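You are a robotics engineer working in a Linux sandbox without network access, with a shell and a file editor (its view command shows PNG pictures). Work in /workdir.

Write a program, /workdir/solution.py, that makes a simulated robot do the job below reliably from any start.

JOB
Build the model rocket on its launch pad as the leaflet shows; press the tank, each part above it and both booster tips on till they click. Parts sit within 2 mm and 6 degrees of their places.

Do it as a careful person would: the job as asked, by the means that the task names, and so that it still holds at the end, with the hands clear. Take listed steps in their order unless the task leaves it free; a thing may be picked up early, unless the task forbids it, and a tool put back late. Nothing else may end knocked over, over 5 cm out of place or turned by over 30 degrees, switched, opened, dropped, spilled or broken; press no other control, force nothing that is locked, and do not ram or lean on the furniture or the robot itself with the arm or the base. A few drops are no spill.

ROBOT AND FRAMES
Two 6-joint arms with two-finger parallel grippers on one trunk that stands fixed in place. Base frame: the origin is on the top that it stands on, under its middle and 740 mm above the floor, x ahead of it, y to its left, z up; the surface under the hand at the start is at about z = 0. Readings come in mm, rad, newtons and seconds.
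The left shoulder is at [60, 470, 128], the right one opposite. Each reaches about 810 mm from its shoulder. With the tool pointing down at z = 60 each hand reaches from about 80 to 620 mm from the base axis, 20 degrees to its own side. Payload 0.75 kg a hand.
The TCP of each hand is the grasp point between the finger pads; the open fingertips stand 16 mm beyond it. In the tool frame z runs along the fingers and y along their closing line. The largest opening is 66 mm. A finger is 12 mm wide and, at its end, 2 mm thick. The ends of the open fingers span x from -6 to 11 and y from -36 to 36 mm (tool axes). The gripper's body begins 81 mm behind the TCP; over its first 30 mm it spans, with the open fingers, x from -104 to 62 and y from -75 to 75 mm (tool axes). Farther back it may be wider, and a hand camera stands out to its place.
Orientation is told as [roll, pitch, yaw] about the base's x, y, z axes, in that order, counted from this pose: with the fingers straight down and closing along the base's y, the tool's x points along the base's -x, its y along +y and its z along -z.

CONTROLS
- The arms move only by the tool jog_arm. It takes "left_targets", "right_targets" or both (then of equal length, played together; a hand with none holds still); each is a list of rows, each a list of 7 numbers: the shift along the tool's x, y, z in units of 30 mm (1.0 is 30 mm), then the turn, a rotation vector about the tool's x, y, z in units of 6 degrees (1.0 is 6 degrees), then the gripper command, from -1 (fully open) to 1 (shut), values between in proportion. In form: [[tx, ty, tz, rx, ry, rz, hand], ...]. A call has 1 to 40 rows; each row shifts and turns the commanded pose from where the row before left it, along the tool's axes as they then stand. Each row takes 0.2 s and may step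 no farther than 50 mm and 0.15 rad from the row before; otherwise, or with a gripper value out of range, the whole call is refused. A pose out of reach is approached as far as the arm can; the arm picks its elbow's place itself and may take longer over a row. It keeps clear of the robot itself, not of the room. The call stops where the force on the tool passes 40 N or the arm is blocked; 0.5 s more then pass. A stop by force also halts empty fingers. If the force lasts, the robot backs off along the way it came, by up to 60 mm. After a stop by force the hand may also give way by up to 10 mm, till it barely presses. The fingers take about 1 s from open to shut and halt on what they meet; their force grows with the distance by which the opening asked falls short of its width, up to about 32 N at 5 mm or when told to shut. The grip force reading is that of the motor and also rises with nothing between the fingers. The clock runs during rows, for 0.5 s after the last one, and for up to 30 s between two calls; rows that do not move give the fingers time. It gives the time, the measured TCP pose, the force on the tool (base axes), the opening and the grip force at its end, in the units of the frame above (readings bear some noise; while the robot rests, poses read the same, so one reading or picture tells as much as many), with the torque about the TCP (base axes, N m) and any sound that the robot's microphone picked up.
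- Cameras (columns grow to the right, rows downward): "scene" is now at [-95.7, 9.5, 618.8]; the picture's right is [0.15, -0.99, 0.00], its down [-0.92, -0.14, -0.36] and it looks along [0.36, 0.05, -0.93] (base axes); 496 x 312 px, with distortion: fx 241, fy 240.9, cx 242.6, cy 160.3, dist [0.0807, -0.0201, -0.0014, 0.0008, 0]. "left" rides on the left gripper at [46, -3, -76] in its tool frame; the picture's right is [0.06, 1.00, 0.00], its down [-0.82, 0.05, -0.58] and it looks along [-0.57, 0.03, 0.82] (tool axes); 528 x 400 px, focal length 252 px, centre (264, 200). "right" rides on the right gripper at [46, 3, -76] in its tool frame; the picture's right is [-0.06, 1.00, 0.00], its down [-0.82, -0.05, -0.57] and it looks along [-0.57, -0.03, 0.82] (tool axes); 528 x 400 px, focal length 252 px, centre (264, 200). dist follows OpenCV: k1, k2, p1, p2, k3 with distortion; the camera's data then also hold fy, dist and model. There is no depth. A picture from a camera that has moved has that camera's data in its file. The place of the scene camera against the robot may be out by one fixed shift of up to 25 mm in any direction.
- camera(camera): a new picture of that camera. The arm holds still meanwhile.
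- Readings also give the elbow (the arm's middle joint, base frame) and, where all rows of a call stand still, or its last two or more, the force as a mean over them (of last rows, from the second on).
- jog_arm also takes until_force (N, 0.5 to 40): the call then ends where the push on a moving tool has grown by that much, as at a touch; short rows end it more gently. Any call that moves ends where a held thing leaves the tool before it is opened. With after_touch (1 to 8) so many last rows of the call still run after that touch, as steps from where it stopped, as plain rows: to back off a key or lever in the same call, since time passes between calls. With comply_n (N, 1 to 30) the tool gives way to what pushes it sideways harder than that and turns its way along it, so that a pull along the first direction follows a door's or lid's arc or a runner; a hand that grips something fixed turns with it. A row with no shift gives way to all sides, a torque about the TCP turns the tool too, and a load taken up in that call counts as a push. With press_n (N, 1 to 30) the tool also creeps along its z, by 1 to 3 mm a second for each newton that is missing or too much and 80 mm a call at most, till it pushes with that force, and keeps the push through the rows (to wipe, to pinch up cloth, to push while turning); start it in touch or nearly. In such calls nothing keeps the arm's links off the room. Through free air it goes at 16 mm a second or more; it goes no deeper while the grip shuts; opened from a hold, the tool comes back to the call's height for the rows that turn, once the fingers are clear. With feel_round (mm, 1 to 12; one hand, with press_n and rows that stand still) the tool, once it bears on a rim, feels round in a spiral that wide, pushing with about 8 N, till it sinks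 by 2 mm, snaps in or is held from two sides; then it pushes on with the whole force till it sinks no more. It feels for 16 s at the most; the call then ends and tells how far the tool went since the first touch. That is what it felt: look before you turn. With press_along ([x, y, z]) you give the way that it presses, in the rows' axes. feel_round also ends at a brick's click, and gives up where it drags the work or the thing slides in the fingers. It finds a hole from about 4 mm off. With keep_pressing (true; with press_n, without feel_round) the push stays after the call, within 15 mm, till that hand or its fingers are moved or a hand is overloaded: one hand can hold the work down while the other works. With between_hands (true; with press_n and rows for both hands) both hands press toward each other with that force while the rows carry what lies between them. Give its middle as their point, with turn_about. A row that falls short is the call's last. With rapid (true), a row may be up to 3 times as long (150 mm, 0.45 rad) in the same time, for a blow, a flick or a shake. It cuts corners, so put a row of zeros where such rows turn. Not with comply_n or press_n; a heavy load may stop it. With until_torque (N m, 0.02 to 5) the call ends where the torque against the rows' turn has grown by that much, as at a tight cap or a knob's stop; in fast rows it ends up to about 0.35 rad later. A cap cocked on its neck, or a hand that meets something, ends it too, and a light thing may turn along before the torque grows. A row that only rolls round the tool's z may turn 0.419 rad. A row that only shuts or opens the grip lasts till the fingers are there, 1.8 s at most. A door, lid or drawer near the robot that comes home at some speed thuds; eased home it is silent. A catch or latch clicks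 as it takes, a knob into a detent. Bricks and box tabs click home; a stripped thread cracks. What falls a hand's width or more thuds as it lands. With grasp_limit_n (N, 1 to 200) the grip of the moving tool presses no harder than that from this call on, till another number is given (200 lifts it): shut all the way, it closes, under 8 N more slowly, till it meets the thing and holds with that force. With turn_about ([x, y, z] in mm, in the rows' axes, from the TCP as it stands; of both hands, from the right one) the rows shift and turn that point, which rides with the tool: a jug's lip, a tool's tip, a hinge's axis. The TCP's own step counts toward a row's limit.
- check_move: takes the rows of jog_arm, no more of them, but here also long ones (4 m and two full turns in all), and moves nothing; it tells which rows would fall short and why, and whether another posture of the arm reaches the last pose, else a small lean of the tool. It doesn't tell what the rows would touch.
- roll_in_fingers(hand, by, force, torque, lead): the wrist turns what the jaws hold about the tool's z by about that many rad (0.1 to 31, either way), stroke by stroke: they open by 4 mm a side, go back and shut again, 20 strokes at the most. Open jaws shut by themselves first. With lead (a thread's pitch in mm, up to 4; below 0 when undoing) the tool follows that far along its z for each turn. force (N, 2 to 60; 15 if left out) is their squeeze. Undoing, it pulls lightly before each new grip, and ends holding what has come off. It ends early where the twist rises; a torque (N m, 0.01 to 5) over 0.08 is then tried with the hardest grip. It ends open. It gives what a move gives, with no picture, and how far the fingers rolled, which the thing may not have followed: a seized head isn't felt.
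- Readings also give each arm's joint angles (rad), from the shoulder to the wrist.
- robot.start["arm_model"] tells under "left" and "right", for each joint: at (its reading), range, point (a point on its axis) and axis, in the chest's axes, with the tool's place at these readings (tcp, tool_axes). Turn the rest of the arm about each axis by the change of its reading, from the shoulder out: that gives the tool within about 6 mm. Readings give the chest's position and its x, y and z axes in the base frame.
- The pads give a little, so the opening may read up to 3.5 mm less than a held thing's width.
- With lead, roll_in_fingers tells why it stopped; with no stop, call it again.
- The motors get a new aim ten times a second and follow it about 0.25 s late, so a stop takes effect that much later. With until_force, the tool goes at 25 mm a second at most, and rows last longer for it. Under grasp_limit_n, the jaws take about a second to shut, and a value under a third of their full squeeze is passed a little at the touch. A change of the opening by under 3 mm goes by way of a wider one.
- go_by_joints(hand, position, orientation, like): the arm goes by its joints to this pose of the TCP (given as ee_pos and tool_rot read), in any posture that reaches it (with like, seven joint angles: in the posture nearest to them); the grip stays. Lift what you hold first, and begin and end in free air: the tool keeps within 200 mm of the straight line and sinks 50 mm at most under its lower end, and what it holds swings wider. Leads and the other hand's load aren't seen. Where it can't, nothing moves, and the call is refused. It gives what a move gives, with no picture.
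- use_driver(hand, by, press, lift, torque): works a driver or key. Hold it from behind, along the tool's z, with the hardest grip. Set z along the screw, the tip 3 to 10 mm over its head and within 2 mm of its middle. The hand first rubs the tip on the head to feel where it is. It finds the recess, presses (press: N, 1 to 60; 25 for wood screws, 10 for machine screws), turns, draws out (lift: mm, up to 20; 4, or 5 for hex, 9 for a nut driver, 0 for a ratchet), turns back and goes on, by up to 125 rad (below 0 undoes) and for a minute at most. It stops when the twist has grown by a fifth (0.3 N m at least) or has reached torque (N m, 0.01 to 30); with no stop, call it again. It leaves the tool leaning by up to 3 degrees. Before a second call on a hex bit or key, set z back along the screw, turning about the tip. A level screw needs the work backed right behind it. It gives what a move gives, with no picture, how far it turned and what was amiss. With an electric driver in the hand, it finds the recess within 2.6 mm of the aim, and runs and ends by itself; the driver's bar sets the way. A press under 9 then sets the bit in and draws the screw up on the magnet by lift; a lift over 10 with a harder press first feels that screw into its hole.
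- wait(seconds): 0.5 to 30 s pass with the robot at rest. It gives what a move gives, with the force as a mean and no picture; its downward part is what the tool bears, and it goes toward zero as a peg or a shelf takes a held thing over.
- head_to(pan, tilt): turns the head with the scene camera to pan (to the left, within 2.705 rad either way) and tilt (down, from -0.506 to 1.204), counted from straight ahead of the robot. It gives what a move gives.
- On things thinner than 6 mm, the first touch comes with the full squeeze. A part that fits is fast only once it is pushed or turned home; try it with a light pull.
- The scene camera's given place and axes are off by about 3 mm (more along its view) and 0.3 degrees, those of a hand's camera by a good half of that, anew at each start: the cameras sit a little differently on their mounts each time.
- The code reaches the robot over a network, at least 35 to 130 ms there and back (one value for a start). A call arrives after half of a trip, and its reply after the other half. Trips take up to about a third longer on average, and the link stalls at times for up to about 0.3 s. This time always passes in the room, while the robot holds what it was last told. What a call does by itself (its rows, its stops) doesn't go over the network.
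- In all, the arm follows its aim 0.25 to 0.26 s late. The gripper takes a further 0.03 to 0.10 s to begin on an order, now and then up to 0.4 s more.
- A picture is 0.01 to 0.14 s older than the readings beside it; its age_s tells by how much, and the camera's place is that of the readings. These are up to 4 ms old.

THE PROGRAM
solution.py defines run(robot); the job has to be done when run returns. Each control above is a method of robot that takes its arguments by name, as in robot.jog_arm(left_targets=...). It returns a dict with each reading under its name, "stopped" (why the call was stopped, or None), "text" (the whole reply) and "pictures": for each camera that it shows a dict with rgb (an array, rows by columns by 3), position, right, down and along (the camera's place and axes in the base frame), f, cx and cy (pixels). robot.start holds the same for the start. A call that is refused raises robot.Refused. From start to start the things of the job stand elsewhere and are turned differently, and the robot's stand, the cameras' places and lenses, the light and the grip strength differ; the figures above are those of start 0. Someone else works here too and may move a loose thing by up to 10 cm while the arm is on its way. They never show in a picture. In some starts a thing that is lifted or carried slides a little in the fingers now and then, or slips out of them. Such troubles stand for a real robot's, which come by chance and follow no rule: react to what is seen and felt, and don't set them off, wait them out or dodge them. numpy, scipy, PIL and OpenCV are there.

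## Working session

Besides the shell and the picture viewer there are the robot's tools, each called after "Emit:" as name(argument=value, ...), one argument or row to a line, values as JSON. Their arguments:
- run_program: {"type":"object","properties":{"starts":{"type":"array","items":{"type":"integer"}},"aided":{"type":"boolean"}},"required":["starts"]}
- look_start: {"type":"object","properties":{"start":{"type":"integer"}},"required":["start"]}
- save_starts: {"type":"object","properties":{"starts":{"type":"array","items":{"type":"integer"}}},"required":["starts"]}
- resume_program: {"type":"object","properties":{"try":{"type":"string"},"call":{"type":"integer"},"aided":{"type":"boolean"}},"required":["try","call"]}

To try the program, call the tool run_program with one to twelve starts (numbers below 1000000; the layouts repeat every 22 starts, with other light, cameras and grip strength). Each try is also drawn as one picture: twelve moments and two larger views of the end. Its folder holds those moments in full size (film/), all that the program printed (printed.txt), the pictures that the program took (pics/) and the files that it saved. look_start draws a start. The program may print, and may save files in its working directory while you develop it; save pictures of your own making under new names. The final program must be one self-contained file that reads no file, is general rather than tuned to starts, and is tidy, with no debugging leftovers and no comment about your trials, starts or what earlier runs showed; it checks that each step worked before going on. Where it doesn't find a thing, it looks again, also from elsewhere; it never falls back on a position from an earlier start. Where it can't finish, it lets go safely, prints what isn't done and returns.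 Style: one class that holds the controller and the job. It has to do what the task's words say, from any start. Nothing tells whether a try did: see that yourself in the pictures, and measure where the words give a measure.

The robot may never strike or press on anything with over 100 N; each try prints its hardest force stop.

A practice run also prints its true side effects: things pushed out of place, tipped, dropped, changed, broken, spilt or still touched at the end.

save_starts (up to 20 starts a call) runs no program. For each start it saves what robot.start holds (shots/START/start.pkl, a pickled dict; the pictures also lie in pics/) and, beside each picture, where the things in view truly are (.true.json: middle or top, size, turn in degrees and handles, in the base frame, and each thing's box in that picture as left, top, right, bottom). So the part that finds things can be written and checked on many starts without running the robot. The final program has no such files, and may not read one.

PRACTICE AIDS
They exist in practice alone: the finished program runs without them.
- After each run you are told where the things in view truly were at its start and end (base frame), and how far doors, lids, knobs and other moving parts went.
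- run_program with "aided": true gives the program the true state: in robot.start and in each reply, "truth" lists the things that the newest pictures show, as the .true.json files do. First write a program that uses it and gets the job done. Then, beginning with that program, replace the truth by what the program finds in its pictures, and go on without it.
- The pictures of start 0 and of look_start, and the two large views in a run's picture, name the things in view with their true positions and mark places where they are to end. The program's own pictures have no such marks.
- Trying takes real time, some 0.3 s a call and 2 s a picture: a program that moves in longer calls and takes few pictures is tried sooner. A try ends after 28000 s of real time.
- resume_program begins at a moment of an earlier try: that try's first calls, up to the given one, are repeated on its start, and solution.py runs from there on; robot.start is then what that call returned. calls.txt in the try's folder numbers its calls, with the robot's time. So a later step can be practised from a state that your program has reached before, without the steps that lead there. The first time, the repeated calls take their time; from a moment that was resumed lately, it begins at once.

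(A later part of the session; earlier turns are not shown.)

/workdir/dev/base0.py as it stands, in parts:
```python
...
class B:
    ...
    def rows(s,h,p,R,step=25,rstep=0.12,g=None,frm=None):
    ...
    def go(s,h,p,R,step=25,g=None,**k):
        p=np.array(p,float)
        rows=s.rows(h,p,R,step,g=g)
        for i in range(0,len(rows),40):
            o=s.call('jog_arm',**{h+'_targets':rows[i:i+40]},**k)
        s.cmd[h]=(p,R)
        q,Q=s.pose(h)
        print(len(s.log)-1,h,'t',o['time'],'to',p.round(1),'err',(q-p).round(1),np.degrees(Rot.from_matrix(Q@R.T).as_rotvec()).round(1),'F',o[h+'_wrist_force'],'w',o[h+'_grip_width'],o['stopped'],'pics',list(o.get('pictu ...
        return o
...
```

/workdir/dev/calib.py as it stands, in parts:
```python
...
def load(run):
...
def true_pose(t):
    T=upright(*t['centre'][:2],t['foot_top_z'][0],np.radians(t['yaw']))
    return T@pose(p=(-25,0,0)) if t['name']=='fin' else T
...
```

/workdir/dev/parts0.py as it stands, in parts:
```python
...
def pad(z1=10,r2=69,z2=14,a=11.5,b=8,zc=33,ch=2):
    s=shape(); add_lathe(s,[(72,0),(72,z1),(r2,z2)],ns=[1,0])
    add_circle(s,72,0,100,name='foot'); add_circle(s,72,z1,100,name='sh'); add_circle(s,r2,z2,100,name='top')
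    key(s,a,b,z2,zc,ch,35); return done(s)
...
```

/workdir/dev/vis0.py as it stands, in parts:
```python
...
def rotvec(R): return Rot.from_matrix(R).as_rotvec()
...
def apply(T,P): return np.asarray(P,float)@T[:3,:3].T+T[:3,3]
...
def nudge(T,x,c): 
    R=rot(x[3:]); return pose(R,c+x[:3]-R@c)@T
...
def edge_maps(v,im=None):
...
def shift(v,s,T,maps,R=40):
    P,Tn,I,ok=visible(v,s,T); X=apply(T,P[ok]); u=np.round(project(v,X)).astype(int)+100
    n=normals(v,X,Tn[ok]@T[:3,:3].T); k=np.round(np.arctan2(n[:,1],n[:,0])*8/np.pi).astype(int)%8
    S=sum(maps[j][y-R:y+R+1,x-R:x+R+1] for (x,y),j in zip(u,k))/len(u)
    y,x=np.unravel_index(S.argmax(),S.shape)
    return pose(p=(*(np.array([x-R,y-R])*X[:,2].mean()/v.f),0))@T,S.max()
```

Emit:
run_program(
  starts=[0,5,14],
  aided=true,
)

```text
start 0: the program ran to its end; ended at 106 s after 140 calls; force stops 0; side effects: none; picture: runs/006_start0/film.png
truly, at the start (base frame, mm): launch pad middle [139.0, -16.0, 18.0], turned -91.0 degrees; tail section middle [155.0, -255.0, 36.0], turned -50.0 degrees; fin middle [77.0, 248.0, 32.0], turned -1.0 degrees; fin middle [76.0, 202.0, 32.0], turned -1.0 degrees; fin middle [76.0, 156.0, 32.0], turned -1.0 degrees; fin middle [75.0, 110.0, 32.0], turned -1.0 degrees; booster middle [252.0, 135.0, 48.0], turned 26.0 degrees; booster middle [-43.0, 296.0, 48.0], turned -6.0 degrees; fuel tank middle [27.0, -206.0, 34.0], turned -91.0 degrees; booster tip middle [317.0, 248.0, 15.0], turned -132.0 degrees; booster tip middle [318.0, 155.0, 15.0], turned -142.0 degrees; stage adapter middle [305.0, -47.0, 16.0], turned -56.0 degrees; upper stage middle [243.0, -130.0, 25.0], turned 90.0 degrees; nose cone middle [167.0, -378.0, 24.0], turned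 14.0 degrees; leaflet middle [489.0, 84.0, 133.0], turned -91.0 degrees; booster stand middle [244.0, 245.0, 18.0], turned -90.0 degrees
truly, at the end (base frame, mm): launch pad middle [139.0, -16.0, 18.0], turned -91.0 degrees; tail section middle [155.0, -255.0, 36.0], turned -50.0 degrees; fin middle [77.0, 248.0, 32.0], turned -1.0 degrees; fin middle [76.0, 202.0, 32.0], turned -1.0 degrees; fin middle [76.0, 156.0, 32.0], turned -1.0 degrees; fin middle [75.0, 110.0, 32.0], turned -1.0 degrees; booster middle [252.0, 135.0, 48.0], turned 26.0 degrees; booster middle [-43.0, 296.0, 48.0], turned -6.0 degrees; fuel tank middle [27.0, -206.0, 34.0], turned -91.0 degrees; booster tip middle [317.0, 248.0, 15.0], turned -132.0 degrees; booster tip middle [318.0, 155.0, 15.0], turned -142.0 degrees; stage adapter middle [305.0, -47.0, 16.0], turned -56.0 degrees; upper stage middle [243.0, -130.0, 25.0], turned 90.0 degrees; nose cone middle [167.0, -378.0, 24.0], turned 14.0 degrees; booster stand middle [244.0, 245.0, 18.0], turned -90.0 degrees; fin rack middle [75.0, 179.0, 8.0], turned -91.0 degrees
-0.5] F [-0.6, 0.5, 1.0] w 66.0 None pics [] dt 0.7
107 pic left dt 1.0
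108 left t 81.6 to [153.3 -34.  240.3] err [ -3.2  -1.2 -11.4] [ 1.8  0.5 -0.5] F [-3.9, 16.9, -6.8] w 66.0 None pics [] dt 1.4
109 pic left dt 1.4
110 left t 83.0 to [142.1 -15.8 255.6] err [  0.   -3.3 -19.6] [2.1 0.3 0.4] F [4.6, -21.1, 7.8] w 66.0 None pics [] dt 1.0
111 pic left dt 1.1
112 left t 84.2 to [127.3 -12.3 247.4] err [  1.6  -3.2 -18.2] [1.9 0.5 0.7] F [3.0, -19.2, 6.9] w 66.0 None pics [] dt 0.9
113 pic left dt 1.0
114 left t 85.4 to [119.   12.4 250.3] err [ -1.7  -5.2 -16.4] [ 1.8 -0.2 -0. ] F [2.5, -17.5, 5.2] w 66.0 None pics [] dt 0.9
115 pic left dt 1.0
116 left t 86.6 to [141.9   5.3 219.2] err [ -0.2  -2.4 -16. ] [2.  0.5 0.2] F [3.5, -16.4, 4.8] w 66.0 None pics [] dt 0.9
117 pic left dt 1.1
118 left t 88.0 to [119.  -34.3 147.5] err [  0.9   1.3 -15.1] [2.2 0.7 0.7] F [0.7, -13.3, 0.7] w 66.0 None pics [] dt 1.0
119 pic left dt 1.4
120 left t 89.4 to [146.6  -2.6 185. ] err [-1.   1.9 -9.6] [1.2 0.2 0.2] F [-2.8, 12.9, -4.2] w 66.0 None pics [] dt 1.0
121 pic left dt 1.1
122 left t 90.7 to [135.3 -21.4 140.7] err [ 1.9  3.  -9.2] [1.5 0.1 0.7] F [-2.8, 16.8, -3.6] w 66.0 None pics [] dt 0.9
123 pic left dt 1.0
124 left t 91.9 to [125.7 -10.4 152.7] err [  2.9  -0.6 -17. ] [2.3 0.4 0.6] F [3.1, -15.2, 1.3] w 66.0 None pics [] dt 0.9
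125 pic left dt 1.1
126 left t 93.1 to [144.4   9.3 191.7] err [  0.4  -1.7 -14.7] [2.1 0.2 0.1] F [1.9, -12.0, 2.4] w 66.0 None pics [] dt 0.9
127 pic left dt 1.4
128 left t 94.3 to [142.7 -10.5 237.2] err [ 1.4  0.  -9. ] [1.1 0.3 0.6] F [-3.1, 14.2, -6.7] w 66.0 None pics [] dt 0.9
129 pic left dt 1.0
130 left t 95.5 to [119.   -7.8 169.2] err [  2.8  -1.3 -15.5] [2.1 0.7 0.4] F [0.1, -13.4, 1.1] w 66.0 None pics [] dt 1.0
131 pic left dt 1.0
132 left t 96.9 to [161.2  -8.7 170.9] err [  0.2   0.2 -10.1] [1.4 0.  0.1] F [-3.4, 14.2, -3.8] w 66.0 None pics [] dt 1.1
133 pic left dt 1.1
134 left t 98.2 to [147.1  -2.1 190.5] err [  2.2   0.5 -20.8] [2.7 0.4 0.6] F [-0.4, -1.4, -4.6] w 66.0 None pics [] dt 1.0
135 pic left dt 1.4
136 left t 99.6 to [169.8 -17.5 210.4] err [-2.5  1.4 -9.8] [1.4 0.2 0. ] F [-3.7, 16.6, -5.5] w 66.0 None pics [] dt 0.9
137 pic left dt 1.0
138 left t 101.0 to [125.5   4.4 184.1] err [  2.3   0.8 -14.7] [2.2 0.4 0.2] F [2.5, -10.8, 1.2] w 66.0 None pics [] dt 1.0
139 pic left dt 1.8
140 left t 106.5 to [250. 300. 280.] err [-0.8 -1.8 -9.5] [ 1.3  1.1 -1. ] F [0.2, -0.2, -4.4] w 66.0 None pics [] dt 3.4

start 5: the program ran to its end; ended at 104 s after 142 calls; force stops 0; side effects: none; picture: runs/006_start5/film.png
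truly, at the start (base frame, mm): launch pad middle [226.0, -30.0, 18.0], turned 27.0 degrees; tail section middle [30.0, -172.0, 36.0], turned -34.0 degrees; fin middle [138.0, 258.0, 32.0], turned -6.0 degrees; fin middle [133.0, 212.0, 32.0], turned -6.0 degrees; fin middle [128.0, 166.0, 32.0], turned -6.0 degrees; fin middle [123.0, 121.0, 32.0], turned -6.0 degrees; booster middle [316.0, 122.0, 48.0], turned -123.0 degrees; booster middle [44.0, 79.0, 48.0], turned 114.0 degrees; fuel tank middle [183.0, -354.0, 34.0], turned 81.0 degrees; booster tip middle [299.0, 346.0, 15.0], turned -35.0 degrees; booster tip middle [160.0, 371.0, 15.0], turned 153.0 degrees; stage adapter middle [341.0, -341.0, 16.0], turned 45.0 degrees; upper stage middle [298.0, -205.0, 25.0], turned 121.0 degrees; nose cone middle [51.0, -263.0, 24.0], turned 176.0 degrees; leaflet middle [483.0, 42.0, 133.0], turned -94.0 degrees; booster stand middle [244.0, 245.0, 18.0], turned -90.0 degrees
truly, at the end (base frame, mm): launch pad middle [213.0, -85.0, 18.0], turned 27.0 degrees; tail section middle [30.0, -172.0, 36.0], turned -34.0 degrees; fin middle [138.0, 258.0, 32.0], turned -6.0 degrees; fin middle [133.0, 212.0, 32.0], turned -6.0 degrees; fin middle [128.0, 166.0, 32.0], turned -6.0 degrees; fin middle [123.0, 121.0, 32.0], turned -6.0 degrees; booster middle [316.0, 122.0, 48.0], turned -123.0 degrees; booster middle [44.0, 79.0, 48.0], turned 114.0 degrees; fuel tank middle [183.0, -354.0, 34.0], turned 81.0 degrees; booster tip middle [299.0, 346.0, 15.0], turned -35.0 degrees; booster tip middle [160.0, 371.0, 15.0], turned 153.0 degrees; stage adapter middle [341.0, -341.0, 16.0], turned 45.0 degrees; upper stage middle [298.0, -205.0, 25.0], turned 121.0 degrees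; nose cone middle [51.0, -263.0, 24.0], turned 176.0 degrees; booster stand middle [244.0, 245.0, 18.0], turned -90.0 degrees; fin rack middle [130.0, 189.0, 8.0], turned -96.0 degrees
0.003, 1.731, 0.731]
right_elbow: [32.1, -494.5, 429.7]
left joints allow a turn about the tool's z of: [4.538, -1.396]
chest position: [0.0, 0.0, 128.0]
chest axes: [[1.0, 0.0, 0.0], [0.0, 1.0, 0.0], [0.0, 0.0, 1.0]]
head pan, tilt: [0.021, 1.148]
refused it found no way there; nothing moved
112 left t 82.4 to [214.3 -26.3 247.4] err [  6.7   0.5 -61.4] [ 0.4 -3.2 -9.3] F [5.8, -18.2, 5.2] w 66.2 None pics [] dt 0.9
113 pic left dt 1.3
114 left t 83.7 to [206.   -1.6 250.3] err [  7.6   0.4 -62.1] [  0.1  -3.8 -10. ] F [5.0, -17.1, 4.3] w 66.2 None pics [] dt 0.9
115 pic left dt 1.1
116 left t 84.9 to [228.9  -8.7 219.2] err [  7.   -3.8 -60.6] [  0.2  -3.1 -10.2] F [4.7, -15.7, 2.9] w 66.2 None pics [] dt 0.9
117 pic left dt 1.0
118 left t 86.3 to [206.  -48.3 147.5] err [  9.4   2.7 -61.7] [ 0.6 -3.2 -9.3] F [4.6, -12.2, -1.7] w 66.2 None pics [] dt 1.2
119 pic left dt 1.1
120 left t 87.7 to [233.6 -16.6 185. ] err [  8.8  -2.3 -52.6] [-0.6 -3.8 -9.9] F [-4.5, 13.6, -2.3] w 66.2 None pics [] dt 1.2
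121 pic left dt 1.4
122 left t 88.9 to [222.3 -35.4 140.7] err [ 10.8   0.1 -53.6] [-0.3 -3.7 -9.3] F [-4.5, 17.1, -2.4] w 66.2 None pics [] dt 1.0
123 pic left dt 1.1
124 left t 90.2 to [212.7 -24.4 152.7] err [ 12.    0.1 -63.6] [ 0.4 -3.3 -9.5] F [5.4, -15.4, -1.5] w 66.2 None pics [] dt 1.0
125 pic left dt 1.1
126 left t 91.4 to [231.4  -4.7 191.7] err [ 11.   -4.  -60.8] [ 0.4 -3.5 -9.8] F [5.4, -12.4, 0.8] w 66.2 None pics [] dt 0.9
127 pic left dt 1.3
128 left t 92.6 to [229.7 -24.5 237.2] err [  4.4   1.1 -53.6] [-0.5 -3.7 -9.5] F [-4.5, 15.7, -4.0] w 66.2 None pics [] dt 0.9
129 pic left dt 1.1
130 left t 93.8 to [206.  -21.8 169.2] err [ 11.2   2.1 -62.2] [ 0.6 -3.1 -9.5] F [3.8, -12.0, -0.3] w 66.2 None pics [] dt 0.9
131 pic left dt 1.4
132 left t 95.1 to [248.2 -22.7 170.9] err [  6.3  -4.1 -52.3] [ -0.6  -4.  -10. ] F [-5.4, 14.4, -2.4] w 66.2 None pics [] dt 0.9
133 pic left dt 1.1
134 left t 96.3 to [234.1 -16.1 190.5] err [ 11.5  -3.7 -62.8] [ 0.4 -3.5 -9.5] F [5.9, -16.2, 0.7] w 66.2 None pics [] dt 0.9
135 pic left dt 1.0
136 left t 97.5 to [256.8 -31.5 210.4] err [  1.9  -4.9 -51. ] [-0.5 -3.7 -9.9] F [-7.4, 16.6, -5.2] w 66.2 None pics [] dt 0.9
137 pic left dt 1.0
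138 left t 98.9 to [212.5  -9.6 184.1] err [ 11.5   0.7 -60.7] [  0.6  -3.5 -10.4] F [4.5, -10.9, 0.8] w 66.2 None pics [] dt 1.0
139 pic left dt 1.4
140 left t 104.3 to [250. 300. 280.] err [ 58.1  -9.1 -58.9] [ -0.7  -2.9 -11. ] F [0.5, -0.3, -4.2] w 66.2 None pics [] dt 3.6

start 14: the program ran to its end; ended at 117 s after 142 calls; force stops 0; side effects: none; picture: runs/006_start14/film.png
truly, at the start (base frame, mm): launch pad middle [223.0, -5.0, 18.0], turned 37.0 degrees; tail section middle [57.0, -130.0, 36.0], turned -163.0 degrees; fin middle [114.0, 337.0, 32.0], turned 0.0 degrees; fin middle [114.0, 291.0, 32.0], turned 0.0 degrees; fin middle [114.0, 245.0, 32.0], turned 0.0 degrees; fin middle [115.0, 199.0, 32.0], turned 0.0 degrees; booster middle [372.0, 410.0, 48.0], turned 146.0 degrees; booster middle [300.0, 454.0, 48.0], turned -74.0 degrees; fuel tank middle [168.0, -182.0, 34.0], turned -15.0 degrees; booster tip middle [70.0, 63.0, 15.0], turned -68.0 degrees; booster tip middle [-21.0, 229.0, 15.0], turned 17.0 degrees; stage adapter middle [230.0, -290.0, 16.0], turned 118.0 degrees; upper stage middle [428.0, -223.0, 25.0], turned 170.0 degrees; nose cone middle [319.0, -247.0, 24.0], turned 129.0 degrees; booster stand middle [244.0, 345.0, 18.0], turned -90.0 degrees; leaflet middle [465.0, 132.0, 133.0], turned -82.0 degrees
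truly, at the end (base frame, mm): launch pad middle [223.0, -5.0, 18.0], turned 37.0 degrees; tail section middle [57.0, -130.0, 36.0], turned -163.0 degrees; fin middle [114.0, 337.0, 32.0], turned 0.0 degrees; fin middle [114.0, 291.0, 32.0], turned 0.0 degrees; fin middle [114.0, 245.0, 32.0], turned 0.0 degrees; fin middle [115.0, 199.0, 32.0], turned 0.0 degrees; booster middle [372.0, 410.0, 48.0], turned 146.0 degrees; booster middle [300.0, 454.0, 48.0], turned -74.0 degrees; fuel tank middle [168.0, -182.0, 34.0], turned -15.0 degrees; booster tip middle [70.0, 63.0, 15.0], turned -68.0 degrees; booster tip middle [-21.0, 229.0, 15.0], turned 17.0 degrees; stage adapter middle [230.0, -290.0, 16.0], turned 118.0 degrees; upper stage middle [428.0, -223.0, 25.0], turned 170.0 degrees; nose cone middle [319.0, -247.0, 24.0], turned 129.0 degrees; booster stand middle [244.0, 345.0, 18.0], turned -90.0 degrees; fin rack middle [113.0, 268.0, 8.0], turned -90.0 degrees
rip_width: 65.9
right_gripper_force: 0.0
right_joint angles: [0.735, -0.319, 0.0, 1.742, 0.002, 1.74, 0.733]
right_elbow: [31.9, -495.3, 429.4]
left joints allow a turn about the tool's z of: [4.887, -1.047]
chest position: [-0.0, -0.0, 127.8]
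chest axes: [[1.0, 0.0, 0.0], [0.0, 1.0, 0.0], [0.0, 0.0, 1.0]]
head pan, tilt: [0.009, 1.066]
114 left t 93.4 to [211.3  -1.3 247.4] err [  1.7  -1.6 -14.6] [1.7 0.8 0.5] F [6.4, -18.2, 6.0] w 65.8 None pics [] dt 1.3
115 pic left dt 1.0
116 left t 94.8 to [203.   23.4 250.3] err [ -1.   -3.7 -16.2] [1.7 0.4 0.1] F [5.6, -18.8, 5.9] w 65.8 None pics [] dt 0.9
117 pic left dt 1.1
118 left t 96.1 to [225.9  16.3 219.2] err [  0.8  -0.4 -17.2] [1.9 0.8 0.7] F [5.4, -16.0, 4.8] w 65.8 None pics [] dt 0.9
119 pic left dt 1.1
120 left t 97.6 to [203.  -23.3 147.5] err [  1.1   3.2 -18.3] [2.3 0.9 0.7] F [3.5, -13.3, 0.0] w 65.8 None pics [] dt 1.0
121 pic left dt 1.4
122 left t 99.3 to [230.6   8.4 185. ] err [ -1.7   2.9 -10.1] [1.4 0.3 0. ] F [-4.6, 13.9, -4.5] w 65.8 None pics [] dt 1.5
123 pic left dt 1.1
124 left t 100.6 to [219.3 -10.4 140.7] err [  0.9   4.5 -10.4] [1.1 0.4 0.7] F [-5.3, 16.1, -3.7] w 65.8 None pics [] dt 1.0
125 pic left dt 1.1
126 left t 102.0 to [209.7   0.6 152.7] err [  2.    1.6 -17.8] [2.  0.5 0.3] F [4.2, -15.1, 1.3] w 65.8 None pics [] dt 0.9
127 pic left dt 1.2
128 left t 103.3 to [228.4  20.3 191.7] err [ -0.2  -0.2 -16. ] [2.  0.5 0.4] F [5.1, -13.5, 2.5] w 65.8 None pics [] dt 1.2
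129 pic left dt 1.7
130 left t 104.7 to [226.7   0.5 237.2] err [  0.4   2.5 -11.4] [1.1 0.7 0.6] F [-5.3, 14.9, -6.5] w 65.8 None pics [] dt 0.9
131 pic left dt 1.0
132 left t 106.0 to [203.    3.2 169.2] err [ -1.1   0.3 -17.8] [2.2 0.9 0.8] F [3.2, -13.6, 1.1] w 65.8 None pics [] dt 0.9
133 pic left dt 1.0
134 left t 107.4 to [245.2   2.3 170.9] err [ -1.3   3.9 -11.1] [1.2 0.4 0.1] F [-5.4, 13.1, -3.7] w 65.8 None pics [] dt 1.0
135 pic left dt 1.1
136 left t 108.7 to [231.1   8.9 190.5] err [  2.1   1.9 -20.7] [2.2 0.8 0.7] F [3.8, -10.1, 0.7] w 65.8 None pics [] dt 0.9
137 pic left dt 1.1
138 left t 110.2 to [253.8  -6.5 210.4] err [ -3.6   1.1 -10.3] [ 1.4  0.5 -0.1] F [-5.9, 16.1, -6.1] w 65.8 None pics [] dt 0.9
139 pic left dt 1.0
140 left t 111.7 to [209.5  15.4 184.1] err [ -0.6   0.8 -16. ] [ 2.2  0.3 -0.3] F [2.6, -11.7, 0.9] w 65.8 None pics [] dt 1.1
141 pic left dt 1.8
142 left t 117.3 to [250. 300. 280.] err [ -0.6   0.1 -10.1] [ 1.4  1.1 -1. ] F [0.3, -0.8, -5.4] w 65.8 None pics [] dt 3.7
```

```bash
cd /workdir; grep -h -E "out of reach|refused" runs/006_start*/printed.txt | cut -c1-400; cat > /tmp/a.py <<'EOF'
import sys; sys.path.insert(0,'dev')
from calib import *
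S=pad(z1=10.3,r2=68.3,z2=15,a=11,b=7.2,zc=32.5,ch=2)
def search(v,s,T,R=40,n=8,sr=.04):
    maps=edge_maps(v); rng=np.random.default_rng(0); c=[]
    for k in range(n):
        Tk=nudge(T,rng.normal(size=6)*[2,2,5,sr,sr,sr]*(k>0),apply(T,s.P.mean(0))); c.append(shift(v,s,Tk,maps,R))
    c.sort(key=lambda a:-a[1])
    return max((fit(v,s,T,sigmas=(3,1.5,.8,.5),prior=(10,.05)) for T,_ in c[:4]),key=lambda r:r.wt.sum() if r.n else 0)
out={}
for st in (0,5,14):
    V=load(f'006_start{st}'); rows=[]; prev=None
    for i,v in V.items():
        t=[t for t in v.truth if t['name']=='launch pad'][0]; W=true_pose(t)
        if t['centre']!=prev: print(st,i,t['centre'],v.tool[v.h][:3,3]); prev=t['centre']
        r=search(v,S,inv(v.T)@W)
        E=W@inv(r.T)@inv(v.T)
        tool=v.tool[v.h]; true=E@tool
        rows.append(dict(i=i,h=v.h,q=np.array(v.rd[v.h+'_joint angles']),tool=tool,cam=v.T,fit=r.T,W=W,H=r.H,mid=S.P.mean(0),score=r.score,F=v.rd[v.h+'_wrist_force']))
        if st==0: print(i,v.h[0],'%.2f'%r.score,r.n,'dp',(true[:3,3]-tool[:3,3]).round(1),'dr',np.degrees(rotvec(E[:3,:3])).round(2),'q',np.array(v.rd[v.h+'_joint angles'])[[0,1,3,4,5,6]].round(2))
    out[st]=rows
pickle.dump(out,open('dev/padfits.pkl','wb'))
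EOF
time python3 /tmp/a.py
```

```text
left hand out of reach, approached as far as the arm can: row 7 (row 7: the arm is stretched; short by 6.0 mm and 0.052 rad)
left hand out of reach, approached as far as the arm can: row 3 (row 3: the arm is stretched; short by 11.0 mm and 0.07 rad)
left hand out of reach, approached as far as the arm can: row 5 (row 5: the arm is stretched; short by 10.0 mm and 0.105 rad)
refused it found no way there; nothing moved
left hand out of reach, approached as far as the arm can: row 2 (row 2: the arm is stretched; short by 9.0 mm and 0.087 rad)
refused it found no way there; nothing moved
0 5 [139.0, -16.0, 18.0] [140.5 -17.9 162.9]
5 r 0.70 224 dp [ 3.9  4.2 -1.6] dr [1.19 0.02 1.12] q [1.39 0.37 1.28 0.   1.52 1.39]
8 r 0.69 224 dp [ 4.3  4.  -2. ] dr [ 1.22  0.06 -0.59] q [1.4  0.37 1.28 0.   1.51 1.39]
11 r 0.71 225 dp [ 2.6  3.8 -2.3] dr [ 1.28 -0.31 -0.33] q [1.4  0.37 1.29 0.   1.52 1.4 ]
14 r 0.70 230 dp [ 2.7  4.7 -2.7] dr [ 1.22 -0.28  0.88] q [1.4  0.39 1.27 0.   1.52 1.4 ]
17 r 0.70 223 dp [ 4.1  3.6 -2.5] dr [1.24 0.16 0.4 ] q [1.4  0.36 1.29 0.   1.51 1.39]
20 r 0.71 223 dp [ 3.1  3.9 -2.9] dr [ 1.21 -0.07  0.33] q [1.4  0.38 1.3  0.   1.51 1.39]
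23 r 0.69 221 dp [ 4.4  4.4 -2.4] dr [1.1  0.2  0.13] q [1.4  0.36 1.3  0.   1.5  1.39]
26 r 0.72 230 dp [ 3.   4.3 -2.1] dr [ 1.11 -0.17  0.57] q [1.4  0.39 1.27 0.   1.51 1.4 ]
29 r 0.71 225 dp [ 1.5  3.7 -2.4] dr [ 1.36 -0.39  0.27] q [1.39 0.39 1.27 0.01 1.51 1.39]
32 r 0.70 223 dp [ 2.8  4.1 -2.2] dr [ 1.18 -0.46  0.69] q [ 1.4   0.38  1.3  -0.    1.5   1.4 ]
35 r 0.74 227 dp [ 2.5  3.3 -2.4] dr [ 1.14 -0.49  0.49] q [1.4  0.38 1.28 0.   1.52 1.39]
38 r 0.72 228 dp [ 3.1  4.4 -2.4] dr [ 1.01 -0.25  0.33] q [1.4  0.38 1.28 0.   1.51 1.4 ]
40 r 0.77 250 dp [ 4.7  0.9 -2.6] dr [ 1.72 -0.41  0.52] q [1.44 0.37 1.21 0.   1.61 2.23]
42 r 0.78 257 dp [ 2.3  0.8 -3.6] dr [ 1.66 -0.74  1.49] q [1.41 0.54 0.96 0.1  1.87 1.99]
44 r 0.73 225 dp [ 4.2  1.5 -2. ] dr [ 1.58 -0.26 -0.67] q [1.38 0.47 1.03 0.   1.68 1.7 ]
46 r 0.72 209 dp [ 4.8  4.2 -0.9] dr [1.21 0.1  0.04] q [ 1.44  0.3   1.19 -0.09  1.58  1.53]
48 r 0.72 228 dp [ 3.4  5.1 -1.6] dr [ 0.82 -0.1   1.77] q [ 1.4   0.29  1.44 -0.    1.42  1.24]
50 r 0.73 248 dp [ 2.   2.9 -2. ] dr [1.45 0.02 0.83] q [1.44 0.5  1.05 0.   1.65 1.05]
52 r 0.77 274 dp [ 5.8  6.9 -1.7] dr [ 0.79  0.63 -0.3 ] q [ 1.44  0.36  1.05 -0.    1.78  0.81]
54 r 0.79 274 dp [ 1.2  6.1 -2.3] dr [ 0.47 -0.44  0.3 ] q [1.35 0.36 1.03 0.02 1.85 0.48]
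56 r 0.78 274 dp [ 2.9  6.6 -1.6] dr [0.11 0.38 1.89] q [1.42 0.32 1.23 0.   1.63 0.31]
58 r 0.82 226 dp [-2.3  5.7 -1.6] dr [-0.23 -1.27 -0.52] q [ 1.27  0.3   1.29  0.12  1.52 -0.09]
60 r 0.82 275 dp [-0.4  7.2 -2.2] dr [-0.16 -0.27  0.46] q [ 1.4   0.29  1.27  0.    1.62 -0.19]
62 r 0.78 274 dp [-0.7  6.6 -1.6] dr [-0.09 -0.04  0.87] q [ 1.49  0.29  1.28 -0.14  1.58 -0.34]
64 r 0.79 270 dp [-3.1  5.4 -1.6] dr [-0.25 -1.14 -0.68] q [ 1.4   0.29  1.43 -0.    1.44 -0.68]
66 r 0.84 252 dp [-3.2  2.6 -1.7] dr [ 0.39 -1.18 -0.03] q [ 1.4   0.44  0.96 -0.11  1.7  -0.92]
68 r 0.82 290 dp [-1.9  3.8 -1.2] dr [ 0.3  -1.12 -0.24] q [ 1.37  0.24  1.24 -0.    1.69 -1.19]
70 r 0.79 250 dp [-1.8  2.  -1.9] dr [ 0.15 -0.79  1.48] q [ 1.41  0.44  1.28 -0.07  1.62 -1.37]
74 l 0.68 205 dp [11.4  3.3 -0. ] dr [ 2.4  -1.49 -0.36] q [1.4  0.52 1.06 0.   1.6  1.4 ]
77 l 0.67 206 dp [13.3  3.6 -0.7] dr [ 2.32 -1.18  0.05] q [1.41 0.52 1.06 0.   1.59 1.4 ]
80 l 0.68 208 dp [12.5  3.7 -0.7] dr [ 2.36 -1.23 -0.33] q [1.41 0.5  1.08 0.   1.59 1.42]
83 l 0.69 204 dp [12.   4.6 -0.6] dr [ 2.44 -1.33  0.45] q [1.4  0.5  1.08 0.   1.59 1.4 ]
86 l 0.69 214 dp [12.3  3.6 -0.5] dr [ 2.22 -1.2   0.59] q [1.41 0.53 1.06 0.   1.59 1.41]
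89 l 0.67 205 dp [13.9  3.8 -1.6] dr [ 2.46 -0.52 -0.31] q [1.41 0.52 1.09 0.   1.58 1.41]
92 l 0.67 208 dp [11.5  3.3 -0.3] dr [ 2.38 -1.57 -0.49] q [ 1.41  0.52  1.07 -0.    1.59  1.41]
95 l 0.68 206 dp [11.3  3.1 -0.8] dr [ 2.5  -1.52 -0.17] q [1.4  0.49 1.09 0.   1.58 1.4 ]
98 l 0.68 210 dp [11.4  3.3 -0.5] dr [ 2.44 -1.3  -1.11] q [1.4  0.52 1.06 0.01 1.59 1.4 ]
101 l 0.68 206 dp [12.7  4.5 -0.8] dr [ 2.09 -1.31 -0.11] q [ 1.41  0.5   1.08 -0.    1.59  1.42]
104 l 0.68 207 dp [13.1  3.1 -0.5] dr [ 2.5  -1.03 -0.73] q [ 1.41  0.5   1.08 -0.    1.58  1.42]
107 l 0.68 208 dp [12.8  3.6 -0.4] dr [ 2.43 -1.1  -0.17] q [ 1.41  0.5   1.08 -0.    1.58  1.4 ]
109 l 0.77 217 dp [11.4  6.6 -2.1] dr [ 2.3  -1.18  0.51] q [1.39 0.71 0.48 0.   1.99 2.18]
111 l 0.77 226 dp [11.5  4.5 -1.1] dr [ 2.16 -1.41  0.73] q [1.36 0.68 0.51 0.12 2.04 1.98]
113 l 0.70 222 dp [14.3  3.3  0.2] dr [ 2.41 -0.97 -0.37] q [1.43 0.55 0.77 0.01 1.86 1.76]
115 l 0.74 261 dp [14.2  2.8 -0. ] dr [ 2.47 -1.24 -0.38] q [1.4  0.48 0.88 0.13 1.88 1.51]
117 l 0.73 219 dp [11.3  2.6  0.3] dr [ 2.93 -1.32  1.08] q [1.4  0.44 1.03 0.   1.7  1.24]
119 l 0.72 202 dp [10.2  2.1 -1. ] dr [ 2.47 -2.25 -0.97] q [ 1.51  0.39  1.37 -0.17  1.17  1.18]
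121 l 0.74 224 dp [12.7  1.7 -0.7] dr [ 2.97 -1.29 -0.89] q [1.39 0.44 1.12 0.   1.6  0.75]
123 l 0.72 251 dp [10.6  3.   0.6] dr [ 2.63 -1.65 -0.42] q [1.41 0.64 0.95 0.02 1.72 0.54]
125 l 0.77 259 dp [11.9  2.2 -0. ] dr [ 2.95 -1.31 -1.55] q [1.43 0.5  1.17 0.   1.52 0.32]
127 l 0.83 252 dp [10.3  2.5 -2.3] dr [ 3.15 -1.59 -0.63] q [ 1.35  0.28  1.39  0.09  1.32 -0.02]
129 l 0.83 275 dp [ 9.8  3.7 -0.7] dr [ 2.48 -1.55  2.01] q [ 1.4   0.52  0.82  0.    1.82 -0.19]
131 l 0.77 235 dp [11.5  1.6  0.8] dr [ 2.63 -1.37 -0.25] q [ 1.53  0.37  1.33 -0.22  1.34 -0.27]
133 l 0.80 264 dp [ 9.   4.  -0.2] dr [ 2.95 -2.24  1.52] q [ 1.36  0.49  1.1  -0.    1.58 -0.72]
135 l 0.65 287 dp [13.5  2.3 -9.2] dr [ 2.18  0.37 -0.89] q [ 1.38  0.48  1.09 -0.    1.63 -0.93]
137 l 0.81 296 dp [10.8  4.  -0.8] dr [ 2.86 -1.27  0.79] q [ 1.35  0.55  0.87 -0.    1.75 -1.21]
139 l 0.80 212 dp [10.1  3.  -4.2] dr [ 3.23 -1.4  -1.62] q [ 1.36  0.19  1.57  0.18  1.09 -1.5 ]
5 5 [226.0, -30.0, 18.0] [228.2 -31.  156. ]
5 119 [225.0, -32.0, 18.0] [215.4 -45.6  85.8]
5 121 [213.0, -85.0, 18.0] [242.4 -18.9 132.4]
14 5 [223.0, -5.0, 18.0] [224.9  -4.6 154.1]
real	1m2.046s
user	0m58.569s
sys	0m2.239s
```

```bash
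cd /workdir; ls; ls dev runs; wc -l dev/*.py; cat dev/base0.py; cat dev/kin0.py
```

```text
dev
pics
runs
shots
solution.py
start0
dev:
base0.py
calib.py
kin0.py
padfits.pkl
parts0.py
sheet.py
vis0.py

runs:
002_start7
003_start0
004_start0
005_start0
006_start0
006_start14
006_start5
   39 dev/base0.py
   46 dev/calib.py
   29 dev/kin0.py
   65 dev/parts0.py
   11 dev/sheet.py
  143 dev/vis0.py
  333 total
import numpy as np, pickle, time, os
from scipy.spatial.transform import Rotation as Rot
R0=np.diag([-1.,1,-1])
def rpy(r): return Rot.from_euler('xyz',r).as_matrix()@R0
class B:
    def __init__(s,robot):
        s.r=robot; s.last=robot.start; s.log=[('start',{},robot.start)]
        s.grip={'left':-1,'right':-1}
        s.cmd={h:s.pose(h) for h in ('left','right')}
    def call(s,name,**k):
        t=time.time()
        o=getattr(s.r,name)(**k); s.log.append((name,k,o))
        s.last={**s.last,**o}; s.dt=time.time()-t
        return o
    def pose(s,h): return np.array(s.last[h+'_ee_pos'],float),rpy(s.last[h+'_tool_rot'])
    def rows(s,h,p,R,step=25,rstep=0.12,g=None,frm=None):
        p0,Ra=frm or s.cmd[h]
        if g is not None: s.grip[h]=g
        w=Rot.from_matrix(Ra.T@R).as_rotvec()
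        n=int(max(1,np.ceil(np.linalg.norm(p-p0)/step),np.ceil(np.linalg.norm(w)/rstep)))
        out=[]
        for i in range(n):
            Ri=Ra@Rot.from_rotvec(w*i/n).as_matrix()
            out.append([*(Ri.T@(p-p0)/n/30),*(w/n/np.radians(6)),s.grip[h]])
        return [[float(x) for x in r] for r in out]
    def go(s,h,p,R,step=25,g=None,**k):
        p=np.array(p,float)
        rows=s.rows(h,p,R,step,g=g)
        for i in range(0,len(rows),40):
            o=s.call('jog_arm',**{h+'_targets':rows[i:i+40]},**k)
        s.cmd[h]=(p,R)
        q,Q=s.pose(h)
        print(len(s.log)-1,h,'t',o['time'],'to',p.round(1),'err',(q-p).round(1),np.degrees(Rot.from_matrix(Q@R.T).as_rotvec()).round(1),'F',o[h+'_wrist_force'],'w',o[h+'_grip_width'],o['stopped'],'pics',list(o.get('pictures',{})),'dt %.1f'%s.dt)
        return o
    def pic(s,c):
        o=s.call('camera',camera=c); print(len(s.log)-1,'pic',c,'dt %.1f'%s.dt); return o
    def thing(s,name,i=0):
        return [t for t in s.r.start['truth'] if t['name']==name][i]
    def save(s): pickle.dump(s.log,open('log.pkl','wb'))
import numpy as np
from scipy.spatial.transform import Rotation as Rot
R0=np.diag([-1.,1,-1])
def rpy(r): return Rot.from_euler('xyz',r).as_matrix()@R0
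def Rz(a): c,s=np.cos(a),np.sin(a); return np.array([[c,-s,0],[s,c,0],[0,0,1.]])
def Ry(a): c,s=np.cos(a),np.sin(a); return np.array([[c,0,s],[0,1.,0],[-s,0,c]])
def Rx(a): c,s=np.cos(a),np.sin(a); return np.array([[1.,0,0],[0,c,-s],[0,s,c]])
IDX=[0,1,3,4,5,6]
class Kin:
    def __init__(s,start,h):
        m=start['arm_model'][h]; c=np.array(start['chest position'])
        s.at=np.array(m['at'])[IDX]; s.pt=np.array(m['point'])[IDX]+c; s.ax=np.array(m['axis'])[IDX]
        s.ax/=np.linalg.norm(s.ax,axis=1)[:,None]
        s.p=np.array(m['tcp'])+c; s.R=Rot.from_matrix(np.array(m['tool_axes']).T).as_matrix()
    def fk(s,q,jac=False):
        R=np.eye(3);t=np.zeros(3);A=[];P=[]
        for i in range(6):
            A.append(R@s.ax[i]);P.append(R@s.pt[i]+t)
            r=Rot.from_rotvec(s.ax[i]*(q[i]-s.at[i])).as_matrix()
            t=R@(s.pt[i]-r@s.pt[i])+t; R=R@r
        p=R@s.p+t
        if jac: return p,R@s.R,np.array([np.r_[np.cross(a,p-b),a] for a,b in zip(A,P)]).T
        return p,R@s.R
    def ik(s,p,R,q):
        q=np.array(q,float)
        for _ in range(10):
            a,A,J=s.fk(q,True)
            q+=np.linalg.solve(J,np.r_[p-a,Rot.from_matrix(R@A.T).as_rotvec()])
        return q
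```

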